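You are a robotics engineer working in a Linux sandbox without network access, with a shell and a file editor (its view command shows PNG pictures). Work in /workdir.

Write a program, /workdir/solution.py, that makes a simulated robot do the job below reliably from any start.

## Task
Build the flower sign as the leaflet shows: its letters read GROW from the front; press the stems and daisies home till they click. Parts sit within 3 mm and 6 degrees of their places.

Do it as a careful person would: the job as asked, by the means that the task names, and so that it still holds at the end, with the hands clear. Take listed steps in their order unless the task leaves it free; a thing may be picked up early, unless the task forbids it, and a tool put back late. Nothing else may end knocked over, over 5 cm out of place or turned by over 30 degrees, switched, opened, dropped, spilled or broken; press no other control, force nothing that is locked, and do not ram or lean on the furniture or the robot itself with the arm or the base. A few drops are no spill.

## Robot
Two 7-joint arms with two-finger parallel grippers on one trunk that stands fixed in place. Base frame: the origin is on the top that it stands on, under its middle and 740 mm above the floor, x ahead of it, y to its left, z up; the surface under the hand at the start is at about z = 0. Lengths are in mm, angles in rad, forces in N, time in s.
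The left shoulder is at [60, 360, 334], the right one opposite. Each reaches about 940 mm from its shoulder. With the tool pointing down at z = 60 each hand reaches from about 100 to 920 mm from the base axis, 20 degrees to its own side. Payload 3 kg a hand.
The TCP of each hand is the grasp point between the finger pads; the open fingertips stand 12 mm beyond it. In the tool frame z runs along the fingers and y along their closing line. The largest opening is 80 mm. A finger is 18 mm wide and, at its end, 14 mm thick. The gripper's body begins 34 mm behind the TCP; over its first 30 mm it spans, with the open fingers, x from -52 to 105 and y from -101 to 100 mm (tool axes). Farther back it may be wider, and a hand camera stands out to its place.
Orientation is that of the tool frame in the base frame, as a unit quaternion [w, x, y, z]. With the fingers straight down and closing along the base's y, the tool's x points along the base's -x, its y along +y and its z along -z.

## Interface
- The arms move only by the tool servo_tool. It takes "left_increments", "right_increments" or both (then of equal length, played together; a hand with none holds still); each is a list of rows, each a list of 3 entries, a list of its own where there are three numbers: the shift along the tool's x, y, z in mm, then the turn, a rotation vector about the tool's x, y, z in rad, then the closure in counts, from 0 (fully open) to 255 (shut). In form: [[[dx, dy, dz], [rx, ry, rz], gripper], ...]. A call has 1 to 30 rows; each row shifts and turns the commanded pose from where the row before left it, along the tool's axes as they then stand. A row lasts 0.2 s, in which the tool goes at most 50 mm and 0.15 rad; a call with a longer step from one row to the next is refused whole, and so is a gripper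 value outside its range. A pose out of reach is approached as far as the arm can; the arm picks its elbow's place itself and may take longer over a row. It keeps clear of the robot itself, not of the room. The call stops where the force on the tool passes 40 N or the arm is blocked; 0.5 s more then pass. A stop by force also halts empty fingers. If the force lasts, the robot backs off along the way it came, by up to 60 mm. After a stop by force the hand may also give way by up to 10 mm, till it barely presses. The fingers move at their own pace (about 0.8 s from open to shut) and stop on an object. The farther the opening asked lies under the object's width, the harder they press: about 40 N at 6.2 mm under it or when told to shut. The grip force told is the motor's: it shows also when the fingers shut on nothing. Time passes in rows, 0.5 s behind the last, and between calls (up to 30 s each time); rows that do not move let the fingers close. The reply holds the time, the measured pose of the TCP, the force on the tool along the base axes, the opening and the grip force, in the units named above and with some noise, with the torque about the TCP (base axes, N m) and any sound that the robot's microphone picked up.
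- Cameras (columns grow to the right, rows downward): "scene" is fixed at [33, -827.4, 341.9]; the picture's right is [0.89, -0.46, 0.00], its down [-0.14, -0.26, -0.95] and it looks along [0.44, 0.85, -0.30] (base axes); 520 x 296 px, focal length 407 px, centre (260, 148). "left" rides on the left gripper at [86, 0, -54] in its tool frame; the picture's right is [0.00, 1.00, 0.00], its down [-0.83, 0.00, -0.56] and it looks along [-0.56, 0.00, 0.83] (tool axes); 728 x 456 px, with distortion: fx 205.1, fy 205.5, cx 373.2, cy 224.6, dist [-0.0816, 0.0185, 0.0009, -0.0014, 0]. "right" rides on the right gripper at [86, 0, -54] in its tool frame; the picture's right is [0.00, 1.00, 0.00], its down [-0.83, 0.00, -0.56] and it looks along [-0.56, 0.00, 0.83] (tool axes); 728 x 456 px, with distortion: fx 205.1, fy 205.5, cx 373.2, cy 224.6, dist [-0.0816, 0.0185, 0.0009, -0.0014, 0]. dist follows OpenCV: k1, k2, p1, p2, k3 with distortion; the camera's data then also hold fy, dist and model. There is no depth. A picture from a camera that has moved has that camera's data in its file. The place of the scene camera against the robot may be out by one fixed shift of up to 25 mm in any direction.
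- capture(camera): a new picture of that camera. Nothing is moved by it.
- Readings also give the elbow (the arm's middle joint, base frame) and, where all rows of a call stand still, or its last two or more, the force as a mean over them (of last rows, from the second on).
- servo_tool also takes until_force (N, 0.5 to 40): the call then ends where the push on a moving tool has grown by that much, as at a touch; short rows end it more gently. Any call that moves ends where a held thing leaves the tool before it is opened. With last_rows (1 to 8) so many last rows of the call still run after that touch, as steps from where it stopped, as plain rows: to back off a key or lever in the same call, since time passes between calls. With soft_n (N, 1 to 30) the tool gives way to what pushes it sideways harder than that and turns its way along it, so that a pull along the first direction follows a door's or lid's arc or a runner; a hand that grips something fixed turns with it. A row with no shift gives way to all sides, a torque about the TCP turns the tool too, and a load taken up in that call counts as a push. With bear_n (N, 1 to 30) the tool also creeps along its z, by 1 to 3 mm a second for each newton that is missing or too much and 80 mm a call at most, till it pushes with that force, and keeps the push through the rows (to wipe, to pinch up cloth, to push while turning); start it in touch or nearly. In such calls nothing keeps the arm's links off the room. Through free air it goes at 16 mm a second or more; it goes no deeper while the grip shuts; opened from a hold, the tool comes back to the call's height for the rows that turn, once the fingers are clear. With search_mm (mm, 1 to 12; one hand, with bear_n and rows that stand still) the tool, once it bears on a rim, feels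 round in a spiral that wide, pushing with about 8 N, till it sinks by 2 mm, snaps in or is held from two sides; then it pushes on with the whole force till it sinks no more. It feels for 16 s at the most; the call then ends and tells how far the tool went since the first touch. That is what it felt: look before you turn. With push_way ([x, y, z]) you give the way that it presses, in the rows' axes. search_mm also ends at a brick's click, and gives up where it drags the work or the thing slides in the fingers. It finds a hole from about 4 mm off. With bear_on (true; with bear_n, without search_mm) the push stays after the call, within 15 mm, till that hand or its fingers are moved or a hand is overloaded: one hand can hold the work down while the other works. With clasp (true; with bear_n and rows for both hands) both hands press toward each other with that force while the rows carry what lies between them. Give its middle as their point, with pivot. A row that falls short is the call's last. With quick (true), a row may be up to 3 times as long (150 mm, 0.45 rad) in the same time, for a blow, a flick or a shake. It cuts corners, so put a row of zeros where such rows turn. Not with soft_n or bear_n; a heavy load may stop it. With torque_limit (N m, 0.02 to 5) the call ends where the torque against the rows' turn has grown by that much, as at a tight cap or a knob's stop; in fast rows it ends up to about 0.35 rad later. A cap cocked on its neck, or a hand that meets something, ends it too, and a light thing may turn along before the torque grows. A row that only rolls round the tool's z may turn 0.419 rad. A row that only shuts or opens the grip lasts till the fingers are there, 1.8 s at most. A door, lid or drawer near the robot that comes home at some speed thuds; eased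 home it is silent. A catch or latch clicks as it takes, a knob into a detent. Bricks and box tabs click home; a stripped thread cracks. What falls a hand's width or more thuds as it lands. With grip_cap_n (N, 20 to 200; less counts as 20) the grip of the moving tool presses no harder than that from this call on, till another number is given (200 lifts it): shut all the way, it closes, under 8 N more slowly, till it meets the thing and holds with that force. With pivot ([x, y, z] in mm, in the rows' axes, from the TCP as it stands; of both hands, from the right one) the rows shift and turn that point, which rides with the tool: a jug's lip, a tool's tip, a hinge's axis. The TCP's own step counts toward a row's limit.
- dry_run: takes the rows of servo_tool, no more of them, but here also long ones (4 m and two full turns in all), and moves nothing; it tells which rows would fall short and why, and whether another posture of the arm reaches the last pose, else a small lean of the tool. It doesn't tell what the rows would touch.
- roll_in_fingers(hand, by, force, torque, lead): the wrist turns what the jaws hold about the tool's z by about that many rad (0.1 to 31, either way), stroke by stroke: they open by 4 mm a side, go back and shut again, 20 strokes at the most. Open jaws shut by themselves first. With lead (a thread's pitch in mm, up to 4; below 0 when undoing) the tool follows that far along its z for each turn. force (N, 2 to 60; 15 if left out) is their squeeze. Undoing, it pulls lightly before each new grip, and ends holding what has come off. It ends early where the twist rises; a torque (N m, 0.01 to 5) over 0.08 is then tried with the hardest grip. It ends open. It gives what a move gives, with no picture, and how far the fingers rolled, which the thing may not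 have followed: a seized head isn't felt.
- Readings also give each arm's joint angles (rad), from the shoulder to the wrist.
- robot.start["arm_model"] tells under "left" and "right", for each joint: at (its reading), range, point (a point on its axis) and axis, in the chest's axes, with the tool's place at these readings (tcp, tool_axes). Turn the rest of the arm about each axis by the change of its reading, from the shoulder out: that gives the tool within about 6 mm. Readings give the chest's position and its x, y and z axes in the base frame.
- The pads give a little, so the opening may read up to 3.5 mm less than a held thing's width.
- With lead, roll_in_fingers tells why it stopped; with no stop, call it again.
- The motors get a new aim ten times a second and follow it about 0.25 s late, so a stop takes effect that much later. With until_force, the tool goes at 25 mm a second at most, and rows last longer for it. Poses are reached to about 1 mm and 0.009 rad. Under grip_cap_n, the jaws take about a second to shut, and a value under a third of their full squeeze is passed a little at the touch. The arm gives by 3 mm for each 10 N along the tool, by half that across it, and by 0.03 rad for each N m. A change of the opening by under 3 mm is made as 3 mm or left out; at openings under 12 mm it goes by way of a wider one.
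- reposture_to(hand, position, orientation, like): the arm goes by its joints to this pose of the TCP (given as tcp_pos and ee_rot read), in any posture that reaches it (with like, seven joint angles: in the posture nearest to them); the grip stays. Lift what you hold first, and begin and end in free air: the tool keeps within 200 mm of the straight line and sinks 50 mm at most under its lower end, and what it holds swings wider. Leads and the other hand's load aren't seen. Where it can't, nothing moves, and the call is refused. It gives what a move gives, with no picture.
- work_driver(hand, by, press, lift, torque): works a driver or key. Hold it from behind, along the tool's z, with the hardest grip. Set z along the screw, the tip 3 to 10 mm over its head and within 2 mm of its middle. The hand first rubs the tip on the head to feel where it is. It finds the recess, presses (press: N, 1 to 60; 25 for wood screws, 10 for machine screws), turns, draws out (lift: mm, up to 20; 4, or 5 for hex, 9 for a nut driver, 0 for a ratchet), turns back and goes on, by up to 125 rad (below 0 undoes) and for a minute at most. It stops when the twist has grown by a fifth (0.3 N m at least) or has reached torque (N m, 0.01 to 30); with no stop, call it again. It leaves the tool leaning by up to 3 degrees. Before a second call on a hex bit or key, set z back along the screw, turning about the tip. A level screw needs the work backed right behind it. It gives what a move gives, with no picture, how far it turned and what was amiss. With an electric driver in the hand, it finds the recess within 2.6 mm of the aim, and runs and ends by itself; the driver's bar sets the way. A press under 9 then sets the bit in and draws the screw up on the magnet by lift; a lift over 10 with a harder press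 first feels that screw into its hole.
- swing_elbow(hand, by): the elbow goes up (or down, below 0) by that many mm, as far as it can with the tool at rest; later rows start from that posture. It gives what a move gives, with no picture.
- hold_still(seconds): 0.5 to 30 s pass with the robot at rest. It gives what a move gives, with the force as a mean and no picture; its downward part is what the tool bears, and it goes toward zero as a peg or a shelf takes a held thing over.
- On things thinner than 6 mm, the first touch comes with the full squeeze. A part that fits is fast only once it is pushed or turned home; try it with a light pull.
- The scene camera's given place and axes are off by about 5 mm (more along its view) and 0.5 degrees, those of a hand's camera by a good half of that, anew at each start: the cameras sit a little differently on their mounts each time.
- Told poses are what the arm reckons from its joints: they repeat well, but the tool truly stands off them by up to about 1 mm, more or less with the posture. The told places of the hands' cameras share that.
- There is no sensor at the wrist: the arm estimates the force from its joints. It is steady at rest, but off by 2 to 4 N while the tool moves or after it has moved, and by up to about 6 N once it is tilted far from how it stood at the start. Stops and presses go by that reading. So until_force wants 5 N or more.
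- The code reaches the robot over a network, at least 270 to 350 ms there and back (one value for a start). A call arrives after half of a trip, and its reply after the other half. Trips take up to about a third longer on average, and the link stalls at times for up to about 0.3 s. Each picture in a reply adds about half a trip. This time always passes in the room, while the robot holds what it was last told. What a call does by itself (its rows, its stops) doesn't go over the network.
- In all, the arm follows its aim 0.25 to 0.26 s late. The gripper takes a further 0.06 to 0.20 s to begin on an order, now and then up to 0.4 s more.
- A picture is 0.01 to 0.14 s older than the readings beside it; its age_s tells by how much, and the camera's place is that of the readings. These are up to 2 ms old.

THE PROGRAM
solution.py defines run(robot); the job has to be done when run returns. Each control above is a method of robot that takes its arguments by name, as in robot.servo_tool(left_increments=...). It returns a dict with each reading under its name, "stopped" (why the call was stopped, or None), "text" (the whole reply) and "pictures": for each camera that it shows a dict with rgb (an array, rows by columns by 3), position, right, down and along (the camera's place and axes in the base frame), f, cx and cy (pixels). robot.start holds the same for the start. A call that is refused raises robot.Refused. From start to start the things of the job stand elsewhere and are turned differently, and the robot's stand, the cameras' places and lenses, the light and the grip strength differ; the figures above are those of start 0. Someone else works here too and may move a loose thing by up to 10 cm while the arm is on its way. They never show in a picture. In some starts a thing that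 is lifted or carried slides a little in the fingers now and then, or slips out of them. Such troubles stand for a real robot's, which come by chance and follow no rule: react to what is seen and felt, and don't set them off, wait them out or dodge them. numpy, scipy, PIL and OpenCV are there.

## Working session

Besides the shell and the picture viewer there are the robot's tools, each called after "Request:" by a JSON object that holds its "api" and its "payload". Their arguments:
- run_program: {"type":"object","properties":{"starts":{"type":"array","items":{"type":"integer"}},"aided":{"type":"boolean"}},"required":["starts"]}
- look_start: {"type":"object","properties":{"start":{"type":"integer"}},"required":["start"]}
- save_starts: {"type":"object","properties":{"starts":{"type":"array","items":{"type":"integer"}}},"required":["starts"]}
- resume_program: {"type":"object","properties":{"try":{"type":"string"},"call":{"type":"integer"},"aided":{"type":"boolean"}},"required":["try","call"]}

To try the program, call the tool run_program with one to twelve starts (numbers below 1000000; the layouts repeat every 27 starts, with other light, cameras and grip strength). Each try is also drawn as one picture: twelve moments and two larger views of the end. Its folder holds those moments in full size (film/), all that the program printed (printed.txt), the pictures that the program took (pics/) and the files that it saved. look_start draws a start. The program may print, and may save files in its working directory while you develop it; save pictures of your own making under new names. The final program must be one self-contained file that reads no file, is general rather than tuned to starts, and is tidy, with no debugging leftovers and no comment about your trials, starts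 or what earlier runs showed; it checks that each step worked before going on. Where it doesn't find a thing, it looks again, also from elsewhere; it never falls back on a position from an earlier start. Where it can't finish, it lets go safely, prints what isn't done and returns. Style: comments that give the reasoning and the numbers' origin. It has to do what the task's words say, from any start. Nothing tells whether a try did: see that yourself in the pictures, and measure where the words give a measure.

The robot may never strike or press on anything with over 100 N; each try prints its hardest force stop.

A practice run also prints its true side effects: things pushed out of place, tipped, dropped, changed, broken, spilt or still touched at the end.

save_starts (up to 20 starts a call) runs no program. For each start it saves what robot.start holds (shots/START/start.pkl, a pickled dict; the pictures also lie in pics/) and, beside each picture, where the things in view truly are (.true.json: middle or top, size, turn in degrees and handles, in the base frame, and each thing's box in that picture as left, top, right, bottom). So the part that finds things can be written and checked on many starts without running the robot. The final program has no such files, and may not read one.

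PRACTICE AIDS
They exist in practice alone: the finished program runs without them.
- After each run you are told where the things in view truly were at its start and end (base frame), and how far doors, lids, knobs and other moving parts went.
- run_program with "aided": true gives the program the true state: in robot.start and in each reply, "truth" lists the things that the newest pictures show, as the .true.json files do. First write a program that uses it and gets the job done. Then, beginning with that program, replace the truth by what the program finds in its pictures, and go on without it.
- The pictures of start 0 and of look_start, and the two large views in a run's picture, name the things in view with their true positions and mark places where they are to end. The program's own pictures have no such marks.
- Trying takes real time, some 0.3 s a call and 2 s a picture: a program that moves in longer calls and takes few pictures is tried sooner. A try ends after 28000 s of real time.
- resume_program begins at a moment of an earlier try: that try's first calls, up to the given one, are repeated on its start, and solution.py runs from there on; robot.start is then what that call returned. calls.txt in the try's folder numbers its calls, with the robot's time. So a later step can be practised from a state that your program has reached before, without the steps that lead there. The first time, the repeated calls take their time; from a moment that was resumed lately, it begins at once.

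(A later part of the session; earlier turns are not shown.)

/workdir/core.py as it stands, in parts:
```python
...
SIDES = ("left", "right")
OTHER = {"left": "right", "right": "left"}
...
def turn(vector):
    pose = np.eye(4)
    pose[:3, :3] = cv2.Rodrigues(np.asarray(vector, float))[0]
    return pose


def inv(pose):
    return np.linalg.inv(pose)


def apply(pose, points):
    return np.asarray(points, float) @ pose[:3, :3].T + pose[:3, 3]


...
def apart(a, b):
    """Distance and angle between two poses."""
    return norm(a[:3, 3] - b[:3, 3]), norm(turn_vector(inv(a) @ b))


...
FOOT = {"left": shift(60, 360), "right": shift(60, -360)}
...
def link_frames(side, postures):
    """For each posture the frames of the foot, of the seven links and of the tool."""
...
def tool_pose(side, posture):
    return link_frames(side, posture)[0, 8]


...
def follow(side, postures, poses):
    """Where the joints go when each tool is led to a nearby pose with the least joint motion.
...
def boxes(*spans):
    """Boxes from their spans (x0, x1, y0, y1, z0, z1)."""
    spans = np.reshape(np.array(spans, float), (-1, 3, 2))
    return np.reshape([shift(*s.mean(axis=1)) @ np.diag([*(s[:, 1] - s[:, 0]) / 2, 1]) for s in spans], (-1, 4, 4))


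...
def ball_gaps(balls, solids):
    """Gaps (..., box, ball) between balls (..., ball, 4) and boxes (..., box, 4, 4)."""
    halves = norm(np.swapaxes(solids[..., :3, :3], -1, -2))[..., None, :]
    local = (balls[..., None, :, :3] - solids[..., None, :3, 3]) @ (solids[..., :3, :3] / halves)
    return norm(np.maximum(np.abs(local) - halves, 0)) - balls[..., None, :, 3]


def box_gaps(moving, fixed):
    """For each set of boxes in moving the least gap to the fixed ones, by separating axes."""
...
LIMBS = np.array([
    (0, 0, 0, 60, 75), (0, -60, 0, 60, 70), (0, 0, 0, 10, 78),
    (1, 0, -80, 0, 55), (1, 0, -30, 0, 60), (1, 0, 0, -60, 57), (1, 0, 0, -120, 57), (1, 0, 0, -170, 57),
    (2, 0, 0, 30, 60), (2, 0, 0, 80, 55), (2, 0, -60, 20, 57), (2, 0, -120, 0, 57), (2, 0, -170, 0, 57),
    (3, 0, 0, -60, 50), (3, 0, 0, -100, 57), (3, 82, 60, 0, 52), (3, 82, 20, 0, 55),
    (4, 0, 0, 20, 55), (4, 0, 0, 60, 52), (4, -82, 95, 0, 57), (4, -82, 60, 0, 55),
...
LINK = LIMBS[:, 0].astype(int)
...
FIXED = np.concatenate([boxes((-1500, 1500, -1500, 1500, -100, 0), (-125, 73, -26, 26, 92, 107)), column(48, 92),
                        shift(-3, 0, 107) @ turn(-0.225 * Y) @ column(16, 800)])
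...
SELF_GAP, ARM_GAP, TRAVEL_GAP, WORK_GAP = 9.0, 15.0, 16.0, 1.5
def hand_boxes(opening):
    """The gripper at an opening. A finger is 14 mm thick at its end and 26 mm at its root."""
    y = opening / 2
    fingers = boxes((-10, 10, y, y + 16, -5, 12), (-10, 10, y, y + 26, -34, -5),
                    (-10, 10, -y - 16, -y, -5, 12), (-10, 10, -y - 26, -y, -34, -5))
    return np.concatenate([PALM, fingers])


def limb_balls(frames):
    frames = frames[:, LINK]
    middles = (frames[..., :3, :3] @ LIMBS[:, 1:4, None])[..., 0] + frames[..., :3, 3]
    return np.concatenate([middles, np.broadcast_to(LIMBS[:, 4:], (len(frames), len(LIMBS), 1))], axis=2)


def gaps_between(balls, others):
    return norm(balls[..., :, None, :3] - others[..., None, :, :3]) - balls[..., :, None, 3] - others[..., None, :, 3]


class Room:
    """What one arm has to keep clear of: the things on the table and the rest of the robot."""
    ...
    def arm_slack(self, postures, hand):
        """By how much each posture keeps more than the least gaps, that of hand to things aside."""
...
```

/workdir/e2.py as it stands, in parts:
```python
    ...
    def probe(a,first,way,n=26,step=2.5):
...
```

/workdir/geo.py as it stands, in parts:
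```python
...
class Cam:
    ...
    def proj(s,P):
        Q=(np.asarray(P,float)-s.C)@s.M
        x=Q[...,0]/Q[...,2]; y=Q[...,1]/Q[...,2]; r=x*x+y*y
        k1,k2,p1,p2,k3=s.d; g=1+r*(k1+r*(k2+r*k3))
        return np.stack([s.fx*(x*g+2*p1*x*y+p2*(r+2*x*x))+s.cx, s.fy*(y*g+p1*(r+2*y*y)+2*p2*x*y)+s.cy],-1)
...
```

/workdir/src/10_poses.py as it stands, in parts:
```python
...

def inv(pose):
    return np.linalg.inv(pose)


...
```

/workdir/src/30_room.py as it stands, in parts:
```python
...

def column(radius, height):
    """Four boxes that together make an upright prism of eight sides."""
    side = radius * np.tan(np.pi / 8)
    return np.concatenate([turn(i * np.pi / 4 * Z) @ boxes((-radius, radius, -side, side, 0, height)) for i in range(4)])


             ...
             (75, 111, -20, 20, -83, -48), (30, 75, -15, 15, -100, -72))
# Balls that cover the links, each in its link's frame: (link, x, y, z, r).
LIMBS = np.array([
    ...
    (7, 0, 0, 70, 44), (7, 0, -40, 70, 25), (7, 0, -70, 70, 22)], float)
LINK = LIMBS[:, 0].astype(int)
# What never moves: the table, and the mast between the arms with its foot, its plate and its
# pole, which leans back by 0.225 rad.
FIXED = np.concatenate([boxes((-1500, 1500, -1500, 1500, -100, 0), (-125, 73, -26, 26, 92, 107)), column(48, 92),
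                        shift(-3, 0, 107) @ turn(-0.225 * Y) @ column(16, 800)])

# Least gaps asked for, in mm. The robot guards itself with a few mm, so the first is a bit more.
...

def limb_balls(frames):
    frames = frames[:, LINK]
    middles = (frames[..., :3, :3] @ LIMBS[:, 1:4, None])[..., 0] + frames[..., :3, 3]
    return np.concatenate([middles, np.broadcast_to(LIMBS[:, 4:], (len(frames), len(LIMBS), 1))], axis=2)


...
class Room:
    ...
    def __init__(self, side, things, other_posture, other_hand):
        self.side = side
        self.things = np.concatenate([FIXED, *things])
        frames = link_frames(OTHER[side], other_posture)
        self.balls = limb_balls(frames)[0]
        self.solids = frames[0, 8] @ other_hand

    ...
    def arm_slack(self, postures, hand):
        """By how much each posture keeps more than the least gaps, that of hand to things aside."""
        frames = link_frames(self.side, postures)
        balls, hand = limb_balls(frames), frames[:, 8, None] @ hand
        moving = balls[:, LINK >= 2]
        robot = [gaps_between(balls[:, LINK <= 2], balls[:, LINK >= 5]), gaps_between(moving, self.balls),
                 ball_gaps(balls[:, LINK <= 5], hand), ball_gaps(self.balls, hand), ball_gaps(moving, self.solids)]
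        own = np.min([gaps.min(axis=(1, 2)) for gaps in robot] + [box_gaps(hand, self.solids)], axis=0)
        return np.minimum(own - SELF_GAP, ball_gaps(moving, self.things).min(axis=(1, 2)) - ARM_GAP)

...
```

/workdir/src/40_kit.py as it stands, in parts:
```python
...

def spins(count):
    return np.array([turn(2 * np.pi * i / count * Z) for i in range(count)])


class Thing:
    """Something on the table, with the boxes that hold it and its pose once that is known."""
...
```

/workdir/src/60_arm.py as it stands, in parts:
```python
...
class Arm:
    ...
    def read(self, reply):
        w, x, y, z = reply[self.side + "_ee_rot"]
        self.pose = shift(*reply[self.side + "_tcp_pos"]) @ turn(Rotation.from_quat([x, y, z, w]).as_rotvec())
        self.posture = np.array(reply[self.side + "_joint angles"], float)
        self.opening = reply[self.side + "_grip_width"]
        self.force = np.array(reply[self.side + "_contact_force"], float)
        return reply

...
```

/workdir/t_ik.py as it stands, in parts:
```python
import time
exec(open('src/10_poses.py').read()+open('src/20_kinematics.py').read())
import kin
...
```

```bash
cd /workdir; cat > t_guard.py <<'E'
from core import *
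import pickle,glob,re,collections
np.set_printoptions(precision=0,suppress=True,linewidth=200)
D=[d for f in sorted(glob.glob('runs/021_*/probe.pkl')) for d in pickle.load(open(f,'rb'))]
R=[]
for d in D:
    m=re.search(r'\(row (\d+): ([^;]*); short by ([\d.]+)',d['msg']); r=int(m.group(1)); why=m.group(2)
    q=d['q'][None]; qs=[]
    for p in d['poses'][:r]:
        q=follow(d['side'],q,p[None])[0]; qs.append(q[0])
    if r<3: continue
    step=apart(d['poses'][r-2],d['poses'][r-1])[0]; f=np.clip(1-float(m.group(3))/step,-.3,1)
    R.append(dict(side=d['side'],q=qs[-2]+f*(qs[-1]-qs[-2]),oq=d['oq'],op=d['op'],own=d['own'],why='body' if 'body' in why else 'other' if 'other' in why else 'free',r=r,qs=np.array(qs[:-1])))
pickle.dump(R,open('guard.pkl','wb'))
hn=['palm1','palm2','box','cam','stalk','f','f','f','f']
S=collections.defaultdict(list)
for e in R:
    if e['why']=='free': continue
    fr=link_frames(e['side'],e['q']); B=limb_balls(fr)[0]; H=fr[0,8]@hand_boxes(e['op'])
    O=B if e['own'] else limb_balls(link_frames(OTHER[e['side']],e['oq']))[0]
    idx=np.nonzero(LINK<=2)[0]; j5=np.nonzero(LINK>=5)[0]
    g=np.vstack([ball_gaps(O[idx],H),gaps_between(B[j5],O[idx])]); names=hn+[f'L{LINK[j]}' for j in j5]
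    i,j=np.unravel_index(np.argmin(g),g.shape); S[e['why'],e['own'],names[i],f'L{LINK[j]}#{j}'].append(g.min())
for k in sorted(S): print(k,len(S[k]),np.percentile(S[k],[0,25,50,75,100]))
E
python3 t_guard.py
```

```text
('body', False, 'L5', 'L1#3') 8 [-10.   9.  14.  19.  23.]
('body', False, 'L5', 'L1#5') 1 [36. 36. 36. 36. 36.]
('body', False, 'L5', 'L1#6') 1 [-1. -1. -1. -1. -1.]
('body', False, 'L6', 'L1#3') 4 [ 4. 12. 15. 17. 20.]
('body', False, 'L6', 'L1#4') 5 [17. 17. 27. 32. 34.]
('body', False, 'L6', 'L1#5') 5 [21. 27. 32. 34. 35.]
('body', False, 'L6', 'L2#8') 2 [27. 28. 28. 29. 30.]
('body', False, 'L6', 'L2#9') 1 [44. 44. 44. 44. 44.]
('body', False, 'box', 'L0#0') 4 [31. 31. 32. 34. 41.]
('body', False, 'box', 'L1#7') 1 [49. 49. 49. 49. 49.]
('body', False, 'cam', 'L0#0') 25 [22. 26. 31. 35. 44.]
('body', False, 'cam', 'L1#3') 1 [101. 101. 101. 101. 101.]
('body', False, 'cam', 'L1#4') 2 [  9.  33.  57.  81. 105.]
('body', False, 'cam', 'L1#6') 7 [ -7.  19. 107. 108. 113.]
('body', False, 'cam', 'L1#7') 7 [ 4. 22. 35. 38. 39.]
('body', False, 'cam', 'L2#8') 1 [95. 95. 95. 95. 95.]
('body', False, 'cam', 'L2#9') 4 [64. 71. 83. 94. 99.]
('body', False, 'f', 'L0#0') 2 [33. 34. 34. 35. 36.]
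('body', False, 'palm1', 'L0#0') 44 [18. 28. 29. 32. 39.]
('body', False, 'palm1', 'L1#4') 1 [106. 106. 106. 106. 106.]
('body', False, 'palm2', 'L0#0') 29 [18. 21. 24. 32. 42.]
('body', False, 'palm2', 'L0#1') 1 [31. 31. 31. 31. 31.]
('body', False, 'palm2', 'L1#3') 7 [ 19.  24.  64. 114. 117.]
('body', False, 'palm2', 'L1#4') 9 [ -3.  99. 103. 104. 122.]
('body', False, 'palm2', 'L1#5') 2 [111. 111. 111. 111. 111.]
('body', False, 'palm2', 'L1#6') 11 [ 9. 25. 27. 29. 41.]
('body', False, 'palm2', 'L1#7') 24 [18. 36. 39. 44. 47.]
('body', False, 'palm2', 'L2#8') 1 [108. 108. 108. 108. 108.]
('body', False, 'palm2', 'L2#9') 7 [ 72.  82.  91. 101. 112.]
('body', True, 'L5', 'L1#3') 5 [ 5. 12. 16. 18. 46.]
('body', True, 'L5', 'L1#4') 3 [-20.   8.  36.  36.  36.]
('body', True, 'L5', 'L1#5') 1 [25. 25. 25. 25. 25.]
('body', True, 'L5', 'L2#11') 8 [43. 49. 61. 65. 93.]
('body', True, 'L5', 'L2#12') 29 [ 52. 117. 136. 151. 169.]
('body', True, 'L5', 'L2#8') 1 [33. 33. 33. 33. 33.]
('body', True, 'L5', 'L2#9') 12 [-24.  -2.  10.  21.  61.]
('body', True, 'L6', 'L1#3') 3 [ 9. 11. 13. 30. 47.]
('body', True, 'L6', 'L1#6') 1 [9. 9. 9. 9. 9.]
('body', True, 'L6', 'L2#9') 2 [-2.  4.  9. 15. 21.]
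('body', True, 'cam', 'L0#0') 2 [34. 34. 34. 34. 34.]
('body', True, 'cam', 'L1#4') 3 [-3. -0.  2.  9. 16.]
('body', True, 'cam', 'L1#5') 1 [44. 44. 44. 44. 44.]
('body', True, 'cam', 'L1#6') 3 [10. 24. 38. 39. 40.]
('body', True, 'cam', 'L1#7') 3 [19. 27. 36. 37. 38.]
('body', True, 'cam', 'L2#8') 1 [-7. -7. -7. -7. -7.]
('body', True, 'cam', 'L2#9') 1 [10. 10. 10. 10. 10.]
('body', True, 'f', 'L0#0') 6 [29. 30. 33. 39. 44.]
('body', True, 'f', 'L0#2') 1 [29. 29. 29. 29. 29.]
('body', True, 'palm1', 'L0#0') 7 [23. 23. 29. 36. 46.]
('body', True, 'palm1', 'L1#5') 4 [13. 15. 28. 42. 50.]
('body', True, 'palm1', 'L2#9') 1 [18. 18. 18. 18. 18.]
('body', True, 'palm2', 'L0#0') 2 [19. 21. 24. 26. 29.]
('body', True, 'palm2', 'L1#3') 2 [34. 34. 35. 36. 36.]
('body', True, 'palm2', 'L1#4') 2 [15. 20. 25. 30. 35.]
('body', True, 'palm2', 'L1#7') 1 [33. 33. 33. 33. 33.]
('body', True, 'palm2', 'L2#9') 5 [19. 37. 43. 43. 58.]
('other', False, 'L5', 'L1#3') 9 [-37. -16.   1.  12.  17.]
('other', False, 'L5', 'L1#6') 1 [11. 11. 11. 11. 11.]
('other', False, 'L5', 'L2#10') 1 [-3. -3. -3. -3. -3.]
('other', False, 'L5', 'L2#8') 4 [-4. -4.  0.  5.  7.]
('other', False, 'L6', 'L1#3') 16 [ 1. 13. 19. 21. 23.]
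('other', False, 'L6', 'L1#4') 4 [ 8.  8.  9.  9. 10.]
('other', False, 'L6', 'L1#5') 1 [-2. -2. -2. -2. -2.]
('other', False, 'L6', 'L2#10') 1 [5. 5. 5. 5. 5.]
('other', False, 'L6', 'L2#8') 4 [ 8.  9. 11. 13. 15.]
('other', False, 'L6', 'L2#9') 9 [ 7.  7.  8. 13. 29.]
('other', False, 'L7', 'L1#4') 1 [12. 12. 12. 12. 12.]
('other', False, 'L7', 'L2#9') 1 [15. 15. 15. 15. 15.]
('other', False, 'box', 'L2#8') 1 [19. 19. 19. 19. 19.]
('other', False, 'box', 'L2#9') 1 [22. 22. 22. 22. 22.]
('other', False, 'cam', 'L1#3') 3 [-7. -1.  5.  6.  7.]
('other', False, 'cam', 'L1#4') 5 [-3. -1. -0.  5. 12.]
('other', False, 'cam', 'L1#5') 2 [4. 5. 6. 6. 7.]
('other', False, 'cam', 'L1#6') 11 [-7.  3. 10. 12. 35.]
('other', False, 'cam', 'L1#7') 11 [ 1.  3. 10. 27. 44.]
('other', False, 'cam', 'L2#8') 3 [1. 3. 5. 5. 5.]
('other', False, 'cam', 'L2#9') 1 [5. 5. 5. 5. 5.]
('other', False, 'palm1', 'L0#0') 1 [34. 34. 34. 34. 34.]
('other', False, 'palm1', 'L1#5') 1 [-1. -1. -1. -1. -1.]
('other', False, 'palm2', 'L1#3') 11 [-5. -2.  0.  7. 15.]
('other', False, 'palm2', 'L1#4') 16 [-6.  2.  7.  9. 15.]
('other', False, 'palm2', 'L1#5') 7 [-2. -2.  0.  4. 10.]
('other', False, 'palm2', 'L1#6') 18 [-8. -1.  5. 10. 17.]
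('other', False, 'palm2', 'L1#7') 2 [45. 46. 46. 47. 48.]
('other', False, 'palm2', 'L2#8') 11 [-7. -2.  4.  8. 15.]
('other', False, 'palm2', 'L2#9') 7 [-4. -2.  6. 11. 18.]
```

```bash
cd /workdir; cat > t_guard2.py <<'E'
from core import *
import pickle
np.set_printoptions(precision=2,suppress=True,linewidth=200)
R=pickle.load(open('guard.pkl','rb'))
xs=np.arange(-40,161,4.); ys=np.arange(-160,161,4.); zs=np.array([30,60,90,120,140,160,180,200,230,260])
G=np.stack(np.meshgrid(xs,ys,zs,indexing='ij'),-1).reshape(-1,3); free=np.zeros(len(G),bool)
for e in R:
    base=e['side'] if e['own'] else OTHER[e['side']]; P=G+FOOT[base][:3,3]
    for q in list(e['qs'][-9::2])+[e['q']]:
        H=tool_pose(e['side'],q)@hand_boxes(e['op']); k=np.nonzero(~free)[0]
        for h in H: free[k]|=np.all(np.abs(apply(inv(h),P[k]))<=1,axis=1)
F=free.reshape(len(xs),len(ys),len(zs)); ims=[]
for i,z in enumerate(zs):
    im=cv2.resize((F[:,:,i]*200).astype(np.uint8),None,fx=3,fy=3,interpolation=0); im=cv2.cvtColor(im,8)
    for r in (50,75,100,125): cv2.circle(im,(int(40.5*3),int(10.5*3)),int(r*3/4),(0,0,255),1)
    cv2.putText(im,str(z),(2,12),0,.45,(0,255,0)); ims.append(im)
cv2.imwrite('v/a.png',np.vstack([np.hstack(ims[:5]),np.hstack(ims[5:])]))
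for e in R:
    if e['why']!='body': continue
    fr=link_frames(e['side'],e['q']); B=limb_balls(fr)[0]; H=fr[0,8]@hand_boxes(e['op'])
    O=B if e['own'] else limb_balls(link_frames(OTHER[e['side']],e['oq']))[0]
    g=min(ball_gaps(O[LINK<=2],H).min(),gaps_between(B[LINK>=5],O[LINK<=2]).min())
    if g>55:
        m=min(box_gaps(H[None],FIXED[1:])[0],ball_gaps(B[LINK>=2],FIXED[1:]).min())
        print(e['own'],e['r'],'%.0f mast %.0f h5 %.0f'%(g,m,ball_gaps(B[LINK==5],H).min()),fr[0,8,:3,3].round(),e['q'][3:])
E
python3 t_guard2.py | awk 'NR%2==0' | head -40
```

```text
False 6 108 mast 40 h5 42 [ 87. -90. 180.] [ 2.59 -0.21  0.54 -1.82]
False 5 99 mast -3 h5 47 [ 55.  86. 209.] [ 2.34 -1.03  1.43 -0.36]
False 4 96 mast -2 h5 48 [ 42.  86. 276.] [ 2.26 -0.89  1.55 -0.34]
False 6 103 mast -7 h5 45 [ 47.  88. 225.] [ 2.36 -1.07  1.45 -0.48]
False 5 107 mast -16 h5 63 [ 59.  86. 182.] [ 2.6  -0.02  0.56 -2.93]
False 7 101 mast -31 h5 48 [ 14.  93. 256.] [ 2.51 -0.    0.78 -3.5 ]
False 6 108 mast -14 h5 64 [ 63.  86. 180.] [ 2.6  -0.02  0.56 -2.89]
False 4 102 mast -26 h5 53 [ 23.  91. 264.] [ 2.48  0.05  0.86 -1.86]
False 6 104 mast -24 h5 54 [ 36.  89. 223.] [ 2.53  0.05  0.75 -1.88]
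False 4 114 mast -28 h5 64 [ 23.  91. 251.] [ 2.49  0.04  0.83 -2.26]
False 6 122 mast -13 h5 66 [ 56.  87. 201.] [ 2.55  0.02  0.69 -2.38]
True 9 139 mast -25 h5 56 [101. -26.  30.] [ 2.51 -0.43  0.85  0.65]
True 8 142 mast -8 h5 56 [ 57. -17. 117.] [ 2.49 -0.21  1.1   0.61]
True 7 140 mast -5 h5 57 [ 84. -12. 165.] [2.51 0.01 1.15 0.17]
True 6 136 mast -3 h5 55 [ 28. -11. 205.] [2.54 0.58 1.29 0.35]
False 12 64 mast -2 h5 43 [112. 123. 230.] [ 2.47 -0.52  0.69 -1.43]
True 5 137 mast 2 h5 56 [ 15.  -5. 236.] [2.53 0.53 1.3  0.6 ]
True 3 160 mast 4 h5 56 [  9.  -1. 281.] [2.34 0.3  1.55 0.56]
True 4 151 mast 4 h5 56 [ 15.  -2. 254.] [2.41 0.36 1.43 0.5 ]
True 4 158 mast 4 h5 56 [ 21.  -2. 225.] [2.36 0.22 1.45 0.53]
True 4 146 mast 2 h5 56 [  7.  -3. 275.] [2.46 0.47 1.42 0.53]
True 7 109 mast 9 h5 42 [142. -27.  92.] [2.75 0.45 0.6  1.86]
False 6 91 mast 40 h5 56 [101. -92. 237.] [ 2.49 -0.51  0.86 -1.18]
True 3 65 mast 1 h5 66 [ 77.   3. 271.] [ 2.96 -0.75  0.55 -2.44]
True 3 65 mast 1 h5 66 [ 76.   4. 280.] [ 2.96 -0.75  0.56 -2.42]
False 6 111 mast 40 h5 45 [ 83. -90. 180.] [ 2.53 -0.01  0.66 -2.7 ]
False 7 92 mast 22 h5 62 [ 75. -90. 197.] [ 2.52 -0.15  0.73 -3.3 ]
True 5 107 mast -7 h5 42 [ 23.  -3. 229.] [ 2.77  0.24  0.83 -0.69]
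False 3 74 mast 38 h5 47 [ 93. -88. 258.] [2.43 0.55 1.03 1.63]
False 4 64 mast 40 h5 49 [103. -88. 238.] [2.43 0.57 1.   1.72]
False 5 73 mast 35 h5 46 [ 89. -88. 256.] [2.43 0.54 1.01 1.59]
True 7 128 mast 19 h5 55 [ 67.  15. 170.] [ 2.61 -0.03  1.03 -1.24]
True 21 58 mast 40 h5 42 [154. 200. 230.] [ 3.08 -0.2   1.32 -2.26]
True 8 103 mast -12 h5 58 [73. 18. 85.] [ 2.79 -0.43  0.48 -1.05]
```

View /workdir/v/a.png

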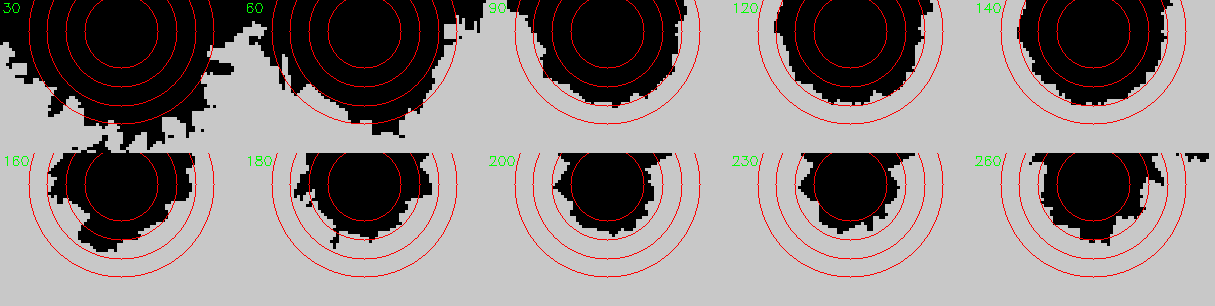

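```bash
cd /workdir; cat > t_guard3.py <<'E'
from core import *
import pickle,collections
np.set_printoptions(precision=0,suppress=True,linewidth=200)
R=pickle.load(open('guard.pkl','rb'))
def col(radius,height,n):
    side=radius*np.tan(np.pi/2/n); return np.concatenate([turn(i*np.pi/n*Z)@boxes((-radius,radius,-side,side,0,height)) for i in range(n)])
K=np.concatenate([FOOT[s]@col(92,140,8) for s in SIDES])
hn=['palm1','palm2','box','cam','stalk','f','f','f','f']; S=collections.defaultdict(list)
for e in R:
    if e['why']=='free': continue
    fr=link_frames(e['side'],e['q']); B=limb_balls(fr)[0]; H=fr[0,8]@hand_boxes(e['op'])
    room=Room(e['side'],[],e['oq'],hand_boxes(40)); s0=room.arm_slack(e['q'][None],hand_boxes(e['op']))[0]+SELF_GAP
    mast=box_gaps(H[None],FIXED[1:])[0]
    g=box_gaps(H[:,None],K); gb=ball_gaps(B[LINK>=5],K).min()
    c={'old':s0,'mast':mast,'cyl '+hn[np.argmin(g)]:g.min(),'cyl ball':gb}; k=min(c,key=c.get); S[e['why'],e['own'],k].append(c[k])
for k in sorted(S): print(k,len(S[k]),np.percentile(S[k],[0,10,25,50,75,90,100]))
E
python3 t_guard3.py
```

```text
('body', False, 'cyl box') 14 [10. 10. 11. 12. 13. 13. 14.]
('body', False, 'cyl cam') 25 [-4. -0.  2.  3.  6.  7. 12.]
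('body', False, 'cyl f') 4 [ 9.  9.  9. 10. 11. 11. 11.]
('body', False, 'cyl palm1') 33 [ 1.  3.  5.  8. 11. 11. 14.]
('body', False, 'cyl palm2') 78 [-8. -3. -0.  3.  7. 10. 14.]
('body', False, 'mast') 1 [22. 22. 22. 22. 22. 22. 22.]
('body', False, 'old') 62 [-63. -35. -30.  -9.   4.  40.  40.]
('body', True, 'cyl cam') 8 [-6. -4. -3. -0.  4.  6.  7.]
('body', True, 'cyl f') 8 [ 7.  9. 10. 12. 12. 13. 15.]
('body', True, 'cyl palm1') 12 [-2. -1.  2.  6. 10. 18. 35.]
('body', True, 'cyl palm2') 7 [-7. -7. -5.  2.  4.  6.  9.]
('body', True, 'mast') 25 [-25. -11.  -5.   1.   3.   4.  19.]
('body', True, 'old') 50 [-28. -17.  -1.  14.  35.  40.  40.]
('other', False, 'cyl box') 2 [14. 14. 14. 14. 14. 15. 15.]
('other', False, 'cyl cam') 2 [14. 14. 14. 14. 14. 14. 14.]
('other', False, 'cyl f') 1 [12. 12. 12. 12. 12. 12. 12.]
('other', False, 'cyl palm1') 3 [ 5.  7.  9. 14. 15. 16. 16.]
('other', False, 'cyl palm2') 5 [2. 3. 4. 6. 8. 9. 9.]
('other', False, 'old') 151 [-37.  -6.  -1.   5.  10.  15.  35.]
```

```bash
cd /workdir; cat > t_guard4.py <<'E'
from core import *
import pickle,collections
np.set_printoptions(precision=0,suppress=True,linewidth=200)
R=pickle.load(open('guard.pkl','rb')); pole=FIXED[-4:]
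hn=['palm1','palm2','box','cam','stalk','f','f','f','f']; S=collections.defaultdict(list)
for e in R:
    if e['why']!='body': continue
    fr=link_frames(e['side'],e['q']); B=limb_balls(fr)[0]; H=fr[0,8]@hand_boxes(e['op'])
    if abs(fr[0,8,1,3])>130: continue
    g=ball_gaps(B,pole).min(axis=0); j=np.argmin(g); gh=box_gaps(H[:,None],pole); gf=box_gaps(H[:,None],FIXED[2:6])
    c={'ball L%d#%d'%(LINK[j],j):g[j],'pole '+hn[np.argmin(gh)]:gh.min()+.01,'foot '+hn[np.argmin(gf)]:gf.min()+.01}
    if min(c.values())>39: c={'far L%d#%d'%(LINK[j],j):g[j]}
    k=min(c,key=c.get); S[e['side'],k].append(c[k])
for k in sorted(S): print(k,np.array(sorted(S[k])))
E
python3 t_guard4.py
```

```text
('left', 'ball L6#28') [32. 39.]
('left', 'ball L6#29') [4.]
('left', 'far L5#23') [42.]
('left', 'far L6#28') [49. 50. 55. 57. 60. 65. 73.]
('left', 'pole box') [ 3.  4. 16. 19.]
('left', 'pole cam') [2. 6.]
('left', 'pole palm1') [38.]
('left', 'pole palm2') [22. 35.]
('right', 'ball L5#22') [-31. -29. -28. -27. -27. -26. -26. -24. -16. -14. -13. -12. -12.  -9.  -9.  -7.  -2.  -2.  -2.   8.   8.   9.  10.]
('right', 'ball L5#27') [-22. -19. -16. -11.  -3.  10.]
('right', 'far L7#31') [144. 185. 198.]
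('right', 'foot palm1') [-25. -12.]
('right', 'pole cam') [2. 3.]
('right', 'pole f') [2. 2. 4. 4. 4.]
('right', 'pole palm1') [-5. -2. -2.  1.  1.  1.  1.  2. 37. 39.]
('right', 'pole palm2') [-7. -7. -5. -4. -3.]
```

```bash
cd /workdir; cat > t_ov.py <<'E'
from core import *
from geo import Cam
import pickle
ims=[]
for s in (2,5,8,10,13,16,21,22,24):
    d=pickle.load(open(f'shots/{s}/start.pkl','rb')); c=Cam(d['pictures']['scene']); im=cv2.resize(c.rgb[:,:,::-1],None,fx=1,fy=1).copy()
    for side in SIDES:
        B=limb_balls(link_frames(side,np.array(d[side+'_joint angles'])))[0]
        for b,l in zip(B,LINK):
            z=(b[:3]-c.C)@c.M[:,2]
            if z>100 and l>=4: u=c.proj(b[:3]); cv2.circle(im,(int(u[0]),int(u[1])),int(b[3]*c.fx/z),(0,0,255) if l==5 else (0,255,0),1)
    ims.append(im)
cv2.imwrite('v/a.png',np.vstack([np.hstack(ims[i:i+3]) for i in (0,3,6)]))
E
python3 t_ov.py
```

```text
(no output)
```

View /workdir/v/a.png

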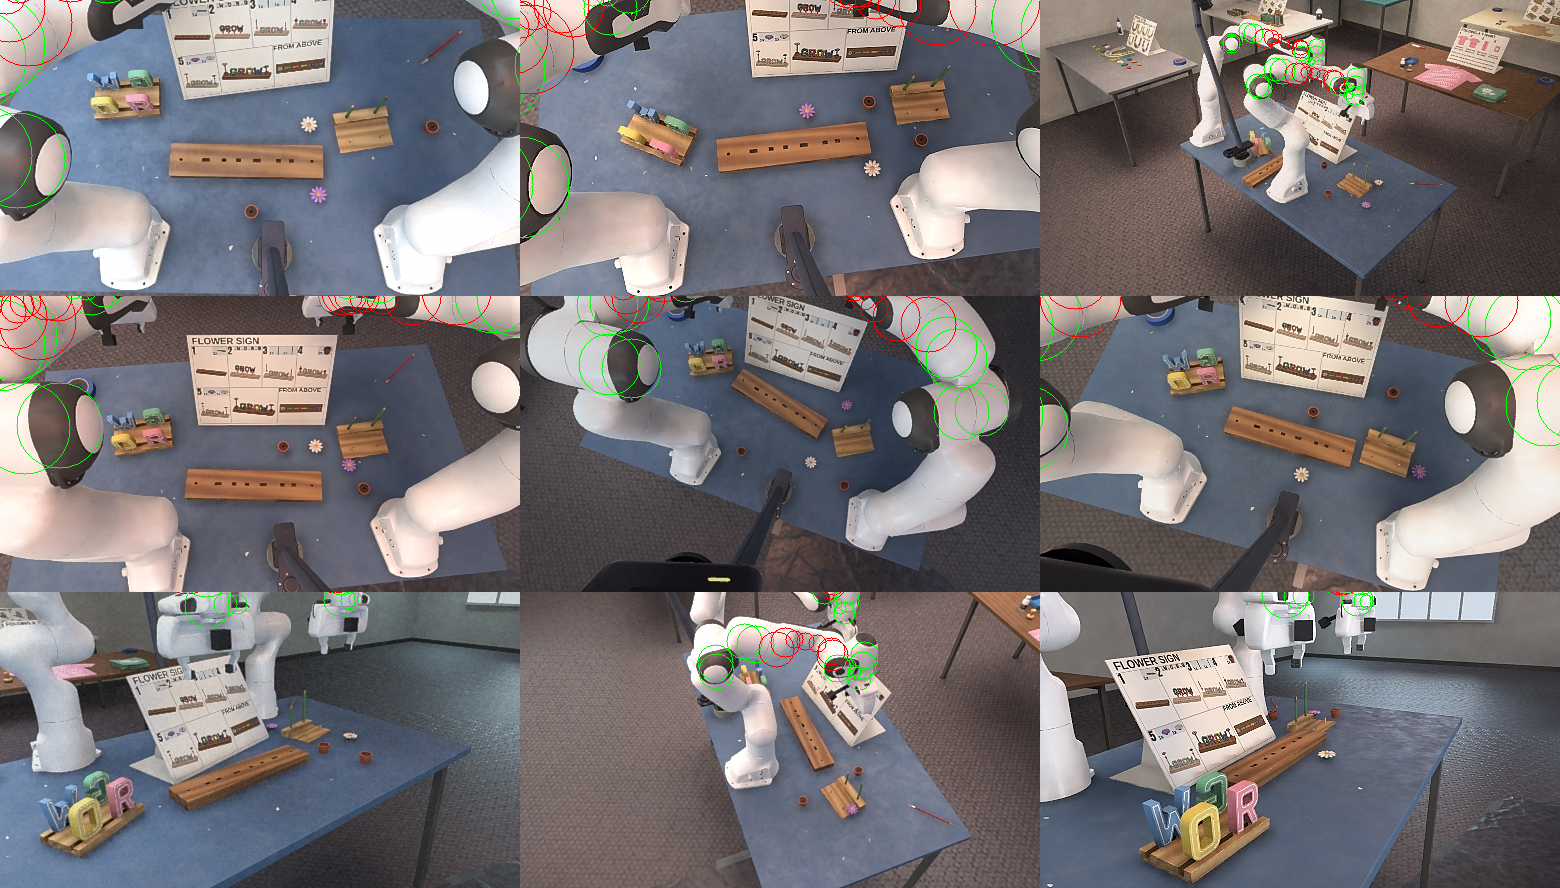

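```bash
cd /workdir; cat > t_guard5.py <<'E'
import core
from core import *
import pickle,collections
np.set_printoptions(precision=0,suppress=True,linewidth=200)
R=pickle.load(open('guard.pkl','rb')); pole=FIXED[-4:]
def col(radius,height,n):
    side=radius*np.tan(np.pi/2/n); return np.concatenate([turn(i*np.pi/n*Z)@boxes((-radius,radius,-side,side,0,height)) for i in range(n)])
K=np.concatenate([FOOT[s]@col(96,144,8) for s in SIDES]+[pole])
L0=LIMBS.copy()
for name,fl in (('as is',[]),('5',[(5,2)]),('5,1,2',[(5,2),(1,2),(2,3)]),('all',[(5,2),(1,2),(2,3),(3,2),(4,3),(6,3)])):
    LIMBS[:]=L0
    for l,c in fl: LIMBS[LINK==l,c]*=-1
    S=collections.defaultdict(list)
    for e in R:
        if e['why']=='free': continue
        fr=link_frames(e['side'],e['q']); B=limb_balls(fr)[0]; H=fr[0,8]@hand_boxes(e['op']); O=limb_balls(link_frames(OTHER[e['side']],e['oq']))[0]
        c={'cyl':box_gaps(H[None],K)[0]+.01,'ballK':ball_gaps(B[LINK>=5],K).min(),'self':gaps_between(B[LINK<=2],B[LINK>=5]).min(),'selfhand':ball_gaps(B[LINK<=5],H).min(),
           'other':gaps_between(O,B[LINK>=2]).min(),'otherhand':ball_gaps(O,H).min()}
        k=min(c,key=c.get); S[k].append(c[k])
    print(name)
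    for k in sorted(S): print('  ',k,len(S[k]),np.percentile(S[k],[0,10,25,50,75,90,100]))
E
python3 t_guard5.py
```

```text
as is
   ballK 49 [-31. -27. -22. -10.   4.  10.  39.]
   cyl 270 [-12.  -5.  -2.   2.   7.  16.  40.]
   other 41 [-37.  -5.   1.   8.  14.  19.  23.]
   otherhand 102 [-8. -3. -1.  4.  8. 13. 35.]
   self 14 [-24. -17.  -7.  10.  17.  30.  36.]
   selfhand 15 [-7. -1. 11. 16. 34. 37. 40.]
5
   ballK 36 [-50. -32. -27. -10.  -2.   7.  14.]
   cyl 289 [-12.  -5.  -2.   2.   7.  40.  40.]
   other 48 [-7. -1.  5.  9. 18. 22. 29.]
   otherhand 98 [-8. -3. -1.  5.  9. 14. 26.]
   self 5 [-74. -55. -27. -17. -12.  -7.  -4.]
   selfhand 15 [-7. -1. 11. 16. 34. 37. 40.]
5,1,2
   ballK 36 [-50. -32. -27. -10.  -2.   7.  14.]
   cyl 289 [-12.  -5.  -2.   2.   7.  40.  40.]
   other 48 [-7. -1.  6.  9. 18. 22. 29.]
   otherhand 98 [-8. -3. -1.  5.  9. 14. 26.]
   self 5 [-74. -55. -27. -17. -12.  -7.  -4.]
   selfhand 15 [-7. -1. 11. 16. 34. 37. 40.]
all
   ballK 41 [-50. -30. -26.  -7.   1.  36.  39.]
   cyl 280 [-12.  -5.  -2.   2.   7.  22.  40.]
   other 48 [-7. -1.  6.  9. 18. 22. 29.]
   otherhand 98 [-8. -3. -1.  5.  9. 14. 26.]
   self 9 [-74. -36. -17.  -4.  35.  37.  39.]
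   selfhand 15 [-7. -1. 11. 16. 34. 37. 40.]
```

```bash
cd /workdir; cat > t_guard5.py <<'E'
import core
from core import *
import pickle,collections
np.set_printoptions(precision=0,suppress=True,linewidth=200)
R=pickle.load(open('guard.pkl','rb')); pole=FIXED[-4:]
def col(radius,height,n):
    side=radius*np.tan(np.pi/2/n); return np.concatenate([turn(i*np.pi/n*Z)@boxes((-radius,radius,-side,side,0,height)) for i in range(n)])
K=np.concatenate([FOOT[s]@col(96,144,8) for s in SIDES]+[pole])
L0=LIMBS.copy()
def lb(side,q):
    LIMBS[:]=L0
    if side==name:
        for l,c in [(5,2),(1,2),(2,3),(3,2),(4,3),(6,3),(7,2)]: LIMBS[LINK==l,c]*=-1
    return limb_balls(link_frames(side,q))[0]
for name in SIDES:
    S=collections.defaultdict(list)
    for e in R:
        if e['why']=='free': continue
        fr=link_frames(e['side'],e['q']); B=lb(e['side'],e['q']); H=fr[0,8]@hand_boxes(e['op']); O=lb(OTHER[e['side']],e['oq'])
        c={'cyl':box_gaps(H[None],K)[0]+.01,'ballK':ball_gaps(B[LINK>=5],K).min(),'self':gaps_between(B[LINK<=2],B[LINK>=5]).min(),'selfhand':ball_gaps(B[LINK<=5],H).min(),
           'other':gaps_between(O,B[LINK>=2]).min(),'otherhand':ball_gaps(O,H).min()}
        k=min(c,key=c.get); S[k].append(c[k])
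    print(name)
    for k in sorted(S): print('  ',k,len(S[k]),np.percentile(S[k],[0,10,25,50,75,90,100]))
E
python3 t_guard5.py
```

```text
left
   ballK 69 [-50. -30. -26. -10.  -2.   8.  16.]
   cyl 252 [-12.  -5.  -2.   2.   6.   9.  40.]
   other 51 [-37.  -5.  -0.   7.  13.  19.  23.]
   otherhand 93 [-8. -3. -1.  4.  8. 13. 22.]
   self 11 [-11.  -4.   2.  16.  32.  35.  36.]
   selfhand 15 [-7. -1. 11. 16. 34. 37. 40.]
right
   ballK 21 [-29. -24. -16.  -2.  36.  39.  39.]
   cyl 298 [-12.  -5.  -2.   2.   8.  40.  40.]
   other 36 [-2.  5.  8. 12. 19. 22. 29.]
   otherhand 109 [-8. -3. -1.  5. 10. 15. 35.]
   self 12 [-74. -27. -21. -11.  13.  35.  39.]
   selfhand 15 [-7. -1. 11. 16. 34. 37. 40.]
```

```bash
cd /workdir; python3 - <<'E'
s=open('src/30_room.py').read()
s=s.replace('''def column(radius, height):
    """Four boxes that together make an upright prism of eight sides."""
    side = radius * np.tan(np.pi / 8)
    return np.concatenate([turn(i * np.pi / 4 * Z) @ boxes((-radius, radius, -side, side, 0, height)) for i in range(4)])
''','''def column(radius, height, count=4):
    """So many boxes that together make an upright prism with twice as many sides."""
    side = radius * np.tan(np.pi / 2 / count)
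    return spins(2 * count)[:count] @ boxes((-radius, radius, -side, side, 0, height))
''')
s=s.replace('''# Balls that cover the links, each in its link's frame: (link, x, y, z, r).''','''# Balls that cover the right arm's links, each in its link's frame: (link, x, y, z, r).''')
s=s.replace('''LINK = LIMBS[:, 0].astype(int)
''','''LINK = LIMBS[:, 0].astype(int)
# The left arm is the mirror image: that flips z in links 2, 4 and 6, and y in the others.
MIRROR = {"right": 1.0, "left": np.where(np.isin(LINK, (2, 4, 6))[:, None], [1, 1, -1], [1, -1, 1])}
# The robot keeps its hands out of a drum round each foot; dry runs show how large it is.
GUARDS = np.concatenate([FOOT[side] @ column(96, 144, 8) for side in SIDES])
''')
s=s.replace('''def limb_balls(frames):
    frames = frames[:, LINK]
    middles = (frames[..., :3, :3] @ LIMBS[:, 1:4, None])[..., 0] + frames[..., :3, 3]''','''def limb_balls(side, frames):
    frames = frames[:, LINK]
    middles = (frames[..., :3, :3] @ (LIMBS[:, 1:4] * MIRROR[side])[..., None])[..., 0] + frames[..., :3, 3]''')
s=s.replace("self.balls = limb_balls(frames)[0]","self.balls = limb_balls(OTHER[side], frames)[0]")
s=s.replace("balls, hand = limb_balls(frames), frames","balls, hand = limb_balls(self.side, frames), frames")
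s=s.replace("self.solids = frames[0, 8] @ other_hand","self.solids = frames[0, 8] @ other_hand")
s=s.replace("[box_gaps(hand, self.solids)]","[box_gaps(hand, np.concatenate([self.solids, GUARDS]))]")
open('src/30_room.py','w').write(s)
s=open('src/40_kit.py').read()
sp='''def spins(count):
    return np.array([turn(2 * np.pi * i / count * Z) for i in range(count)])


'''
s=s.replace(sp,''); open('src/40_kit.py','w').write(s)
s=open('src/10_poses.py').read()
s=s.replace("def inv(pose):",sp+"def inv(pose):"); open('src/10_poses.py','w').write(s)
E
cat > data.py <<'E'
import pickle,glob,numpy as np,cv2
def pics(run):
    out=[]
    for f in sorted(glob.glob(f'/workdir/runs/{run}/st0*.pkl')):
        st=pickle.load(open(f,'rb')); side,p,truth=pickle.load(open(f.replace('/st0','/pic0'),'rb')); st.update(side=side,pic=p,truth=truth,file=f,run=run); out.append(st)
    return out
RUNS=['020_start%d'%s for s in (34,35,39,42,44,46,48,49,50,51,52,53)]
def sheet(ims,cols,name):
    h=max(i.shape[0] for i in ims); w=max(i.shape[1] for i in ims)
    ims=[cv2.copyMakeBorder(i,0,h-i.shape[0],0,w-i.shape[1],0) for i in ims]; ims+=[np.zeros_like(ims[0])]*(-len(ims)%cols)
    cv2.imwrite('/workdir/v/'+name+'.png',np.vstack([np.hstack(ims[i:i+cols]) for i in range(0,len(ims),cols)]))
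E
python3 - <<'E'
from data import *
ims=[]
for r in RUNS:
    for s in pics(r):
        if s['tag'].startswith('close') and ('daisy' in s['tag'] or 'pot' in s['tag']):
            im=cv2.resize(s['pic']['rgb'][235:365,305:445,::-1],None,fx=2,fy=2,interpolation=cv2.INTER_CUBIC); cv2.putText(im,r[-2:],(2,14),0,.5,(0,255,0)); ims.append((s['tag'][6:9],im))
ims.sort(key=lambda a:a[0]); sheet([i for _,i in ims][:24],6,'a'); print(len(ims))
E
```

```text
23
```

View /workdir/v/a.png

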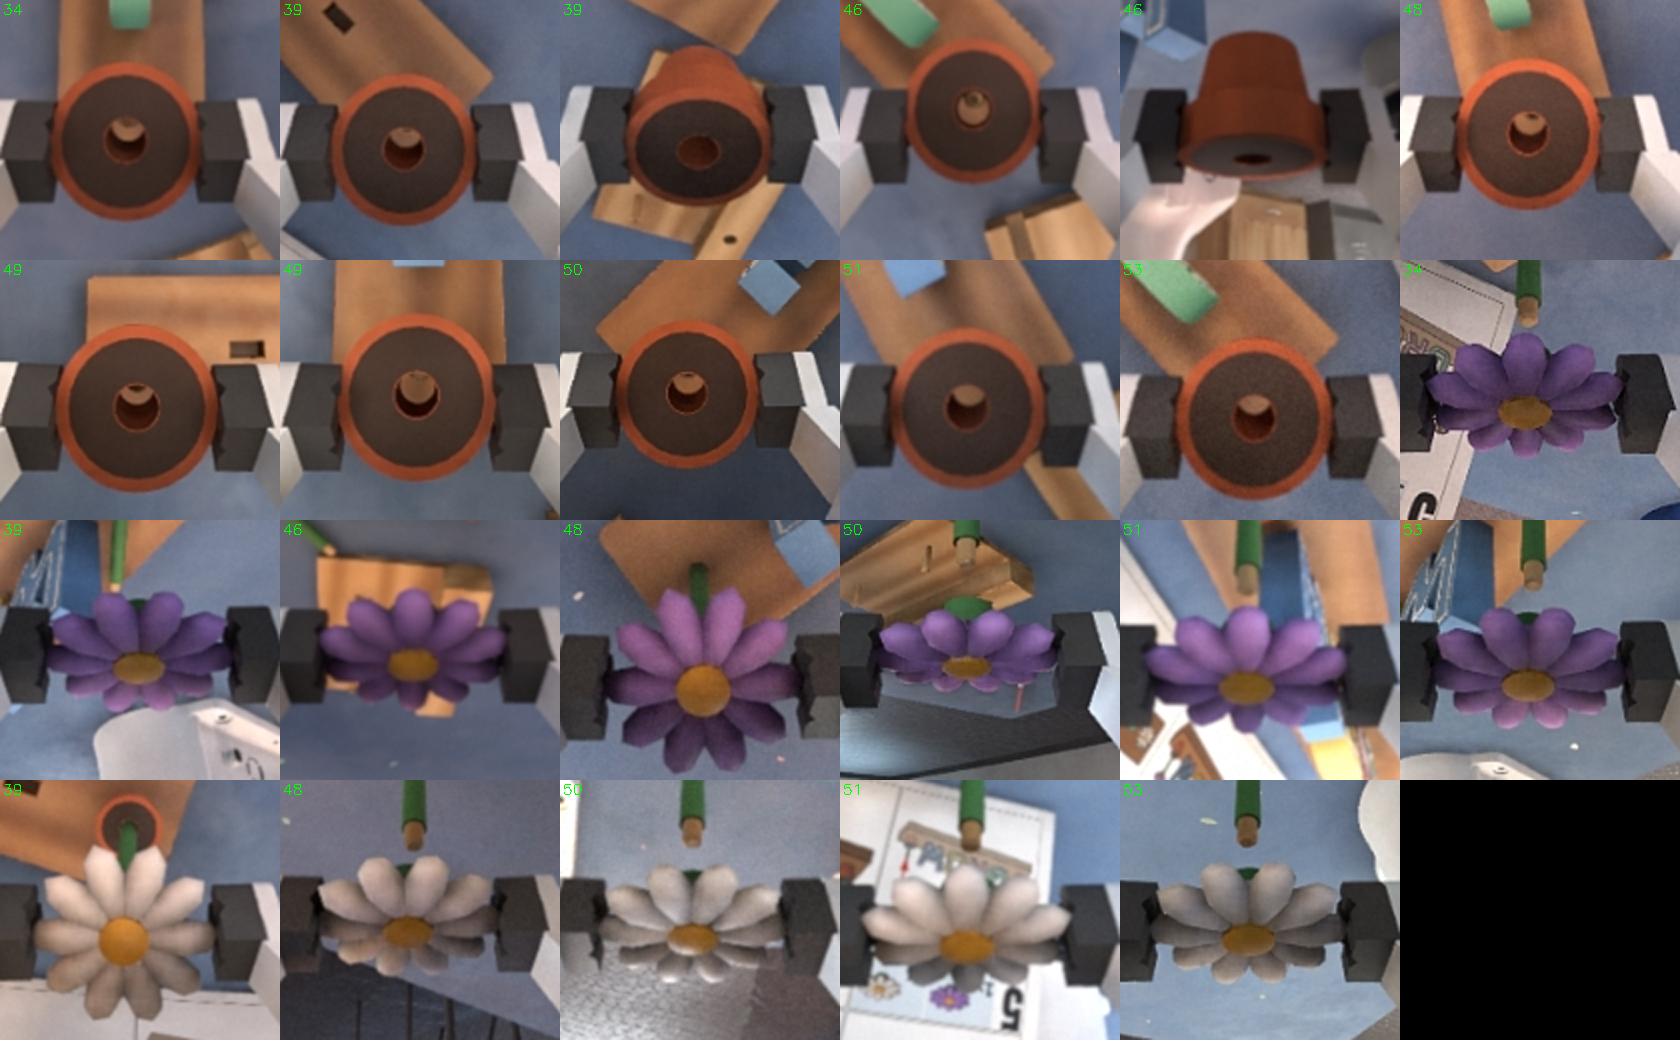

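```bash
cd /workdir; python3 - <<'E'
from data import *
ims=[]
for r in RUNS[:4]:
    P=pics(r)
    for s in (P[1],P[4]):
        a=s['pic']['rgb'][:,:,::-1]; g=lambda im:(255*(im/255.)**0.6).astype(np.uint8)
        im=np.hstack([a[265:365,235:315],a[265:365,432:512]])
        ims.append(cv2.resize(g(im),None,fx=2.5,fy=2.5,interpolation=cv2.INTER_CUBIC))
s=pics(RUNS[5])
for k in (6,8):
    a=s[k]['pic']['rgb'][265:365,290:450,::-1]; ims.append(cv2.resize(g(a),None,fx=5,fy=5,interpolation=cv2.INTER_CUBIC))
cv2.imwrite('v/a.png',np.vstack([np.hstack(ims[:4]),np.hstack(ims[4:8]),np.hstack(ims[8:])]))
E
```

```text
(no output)
```

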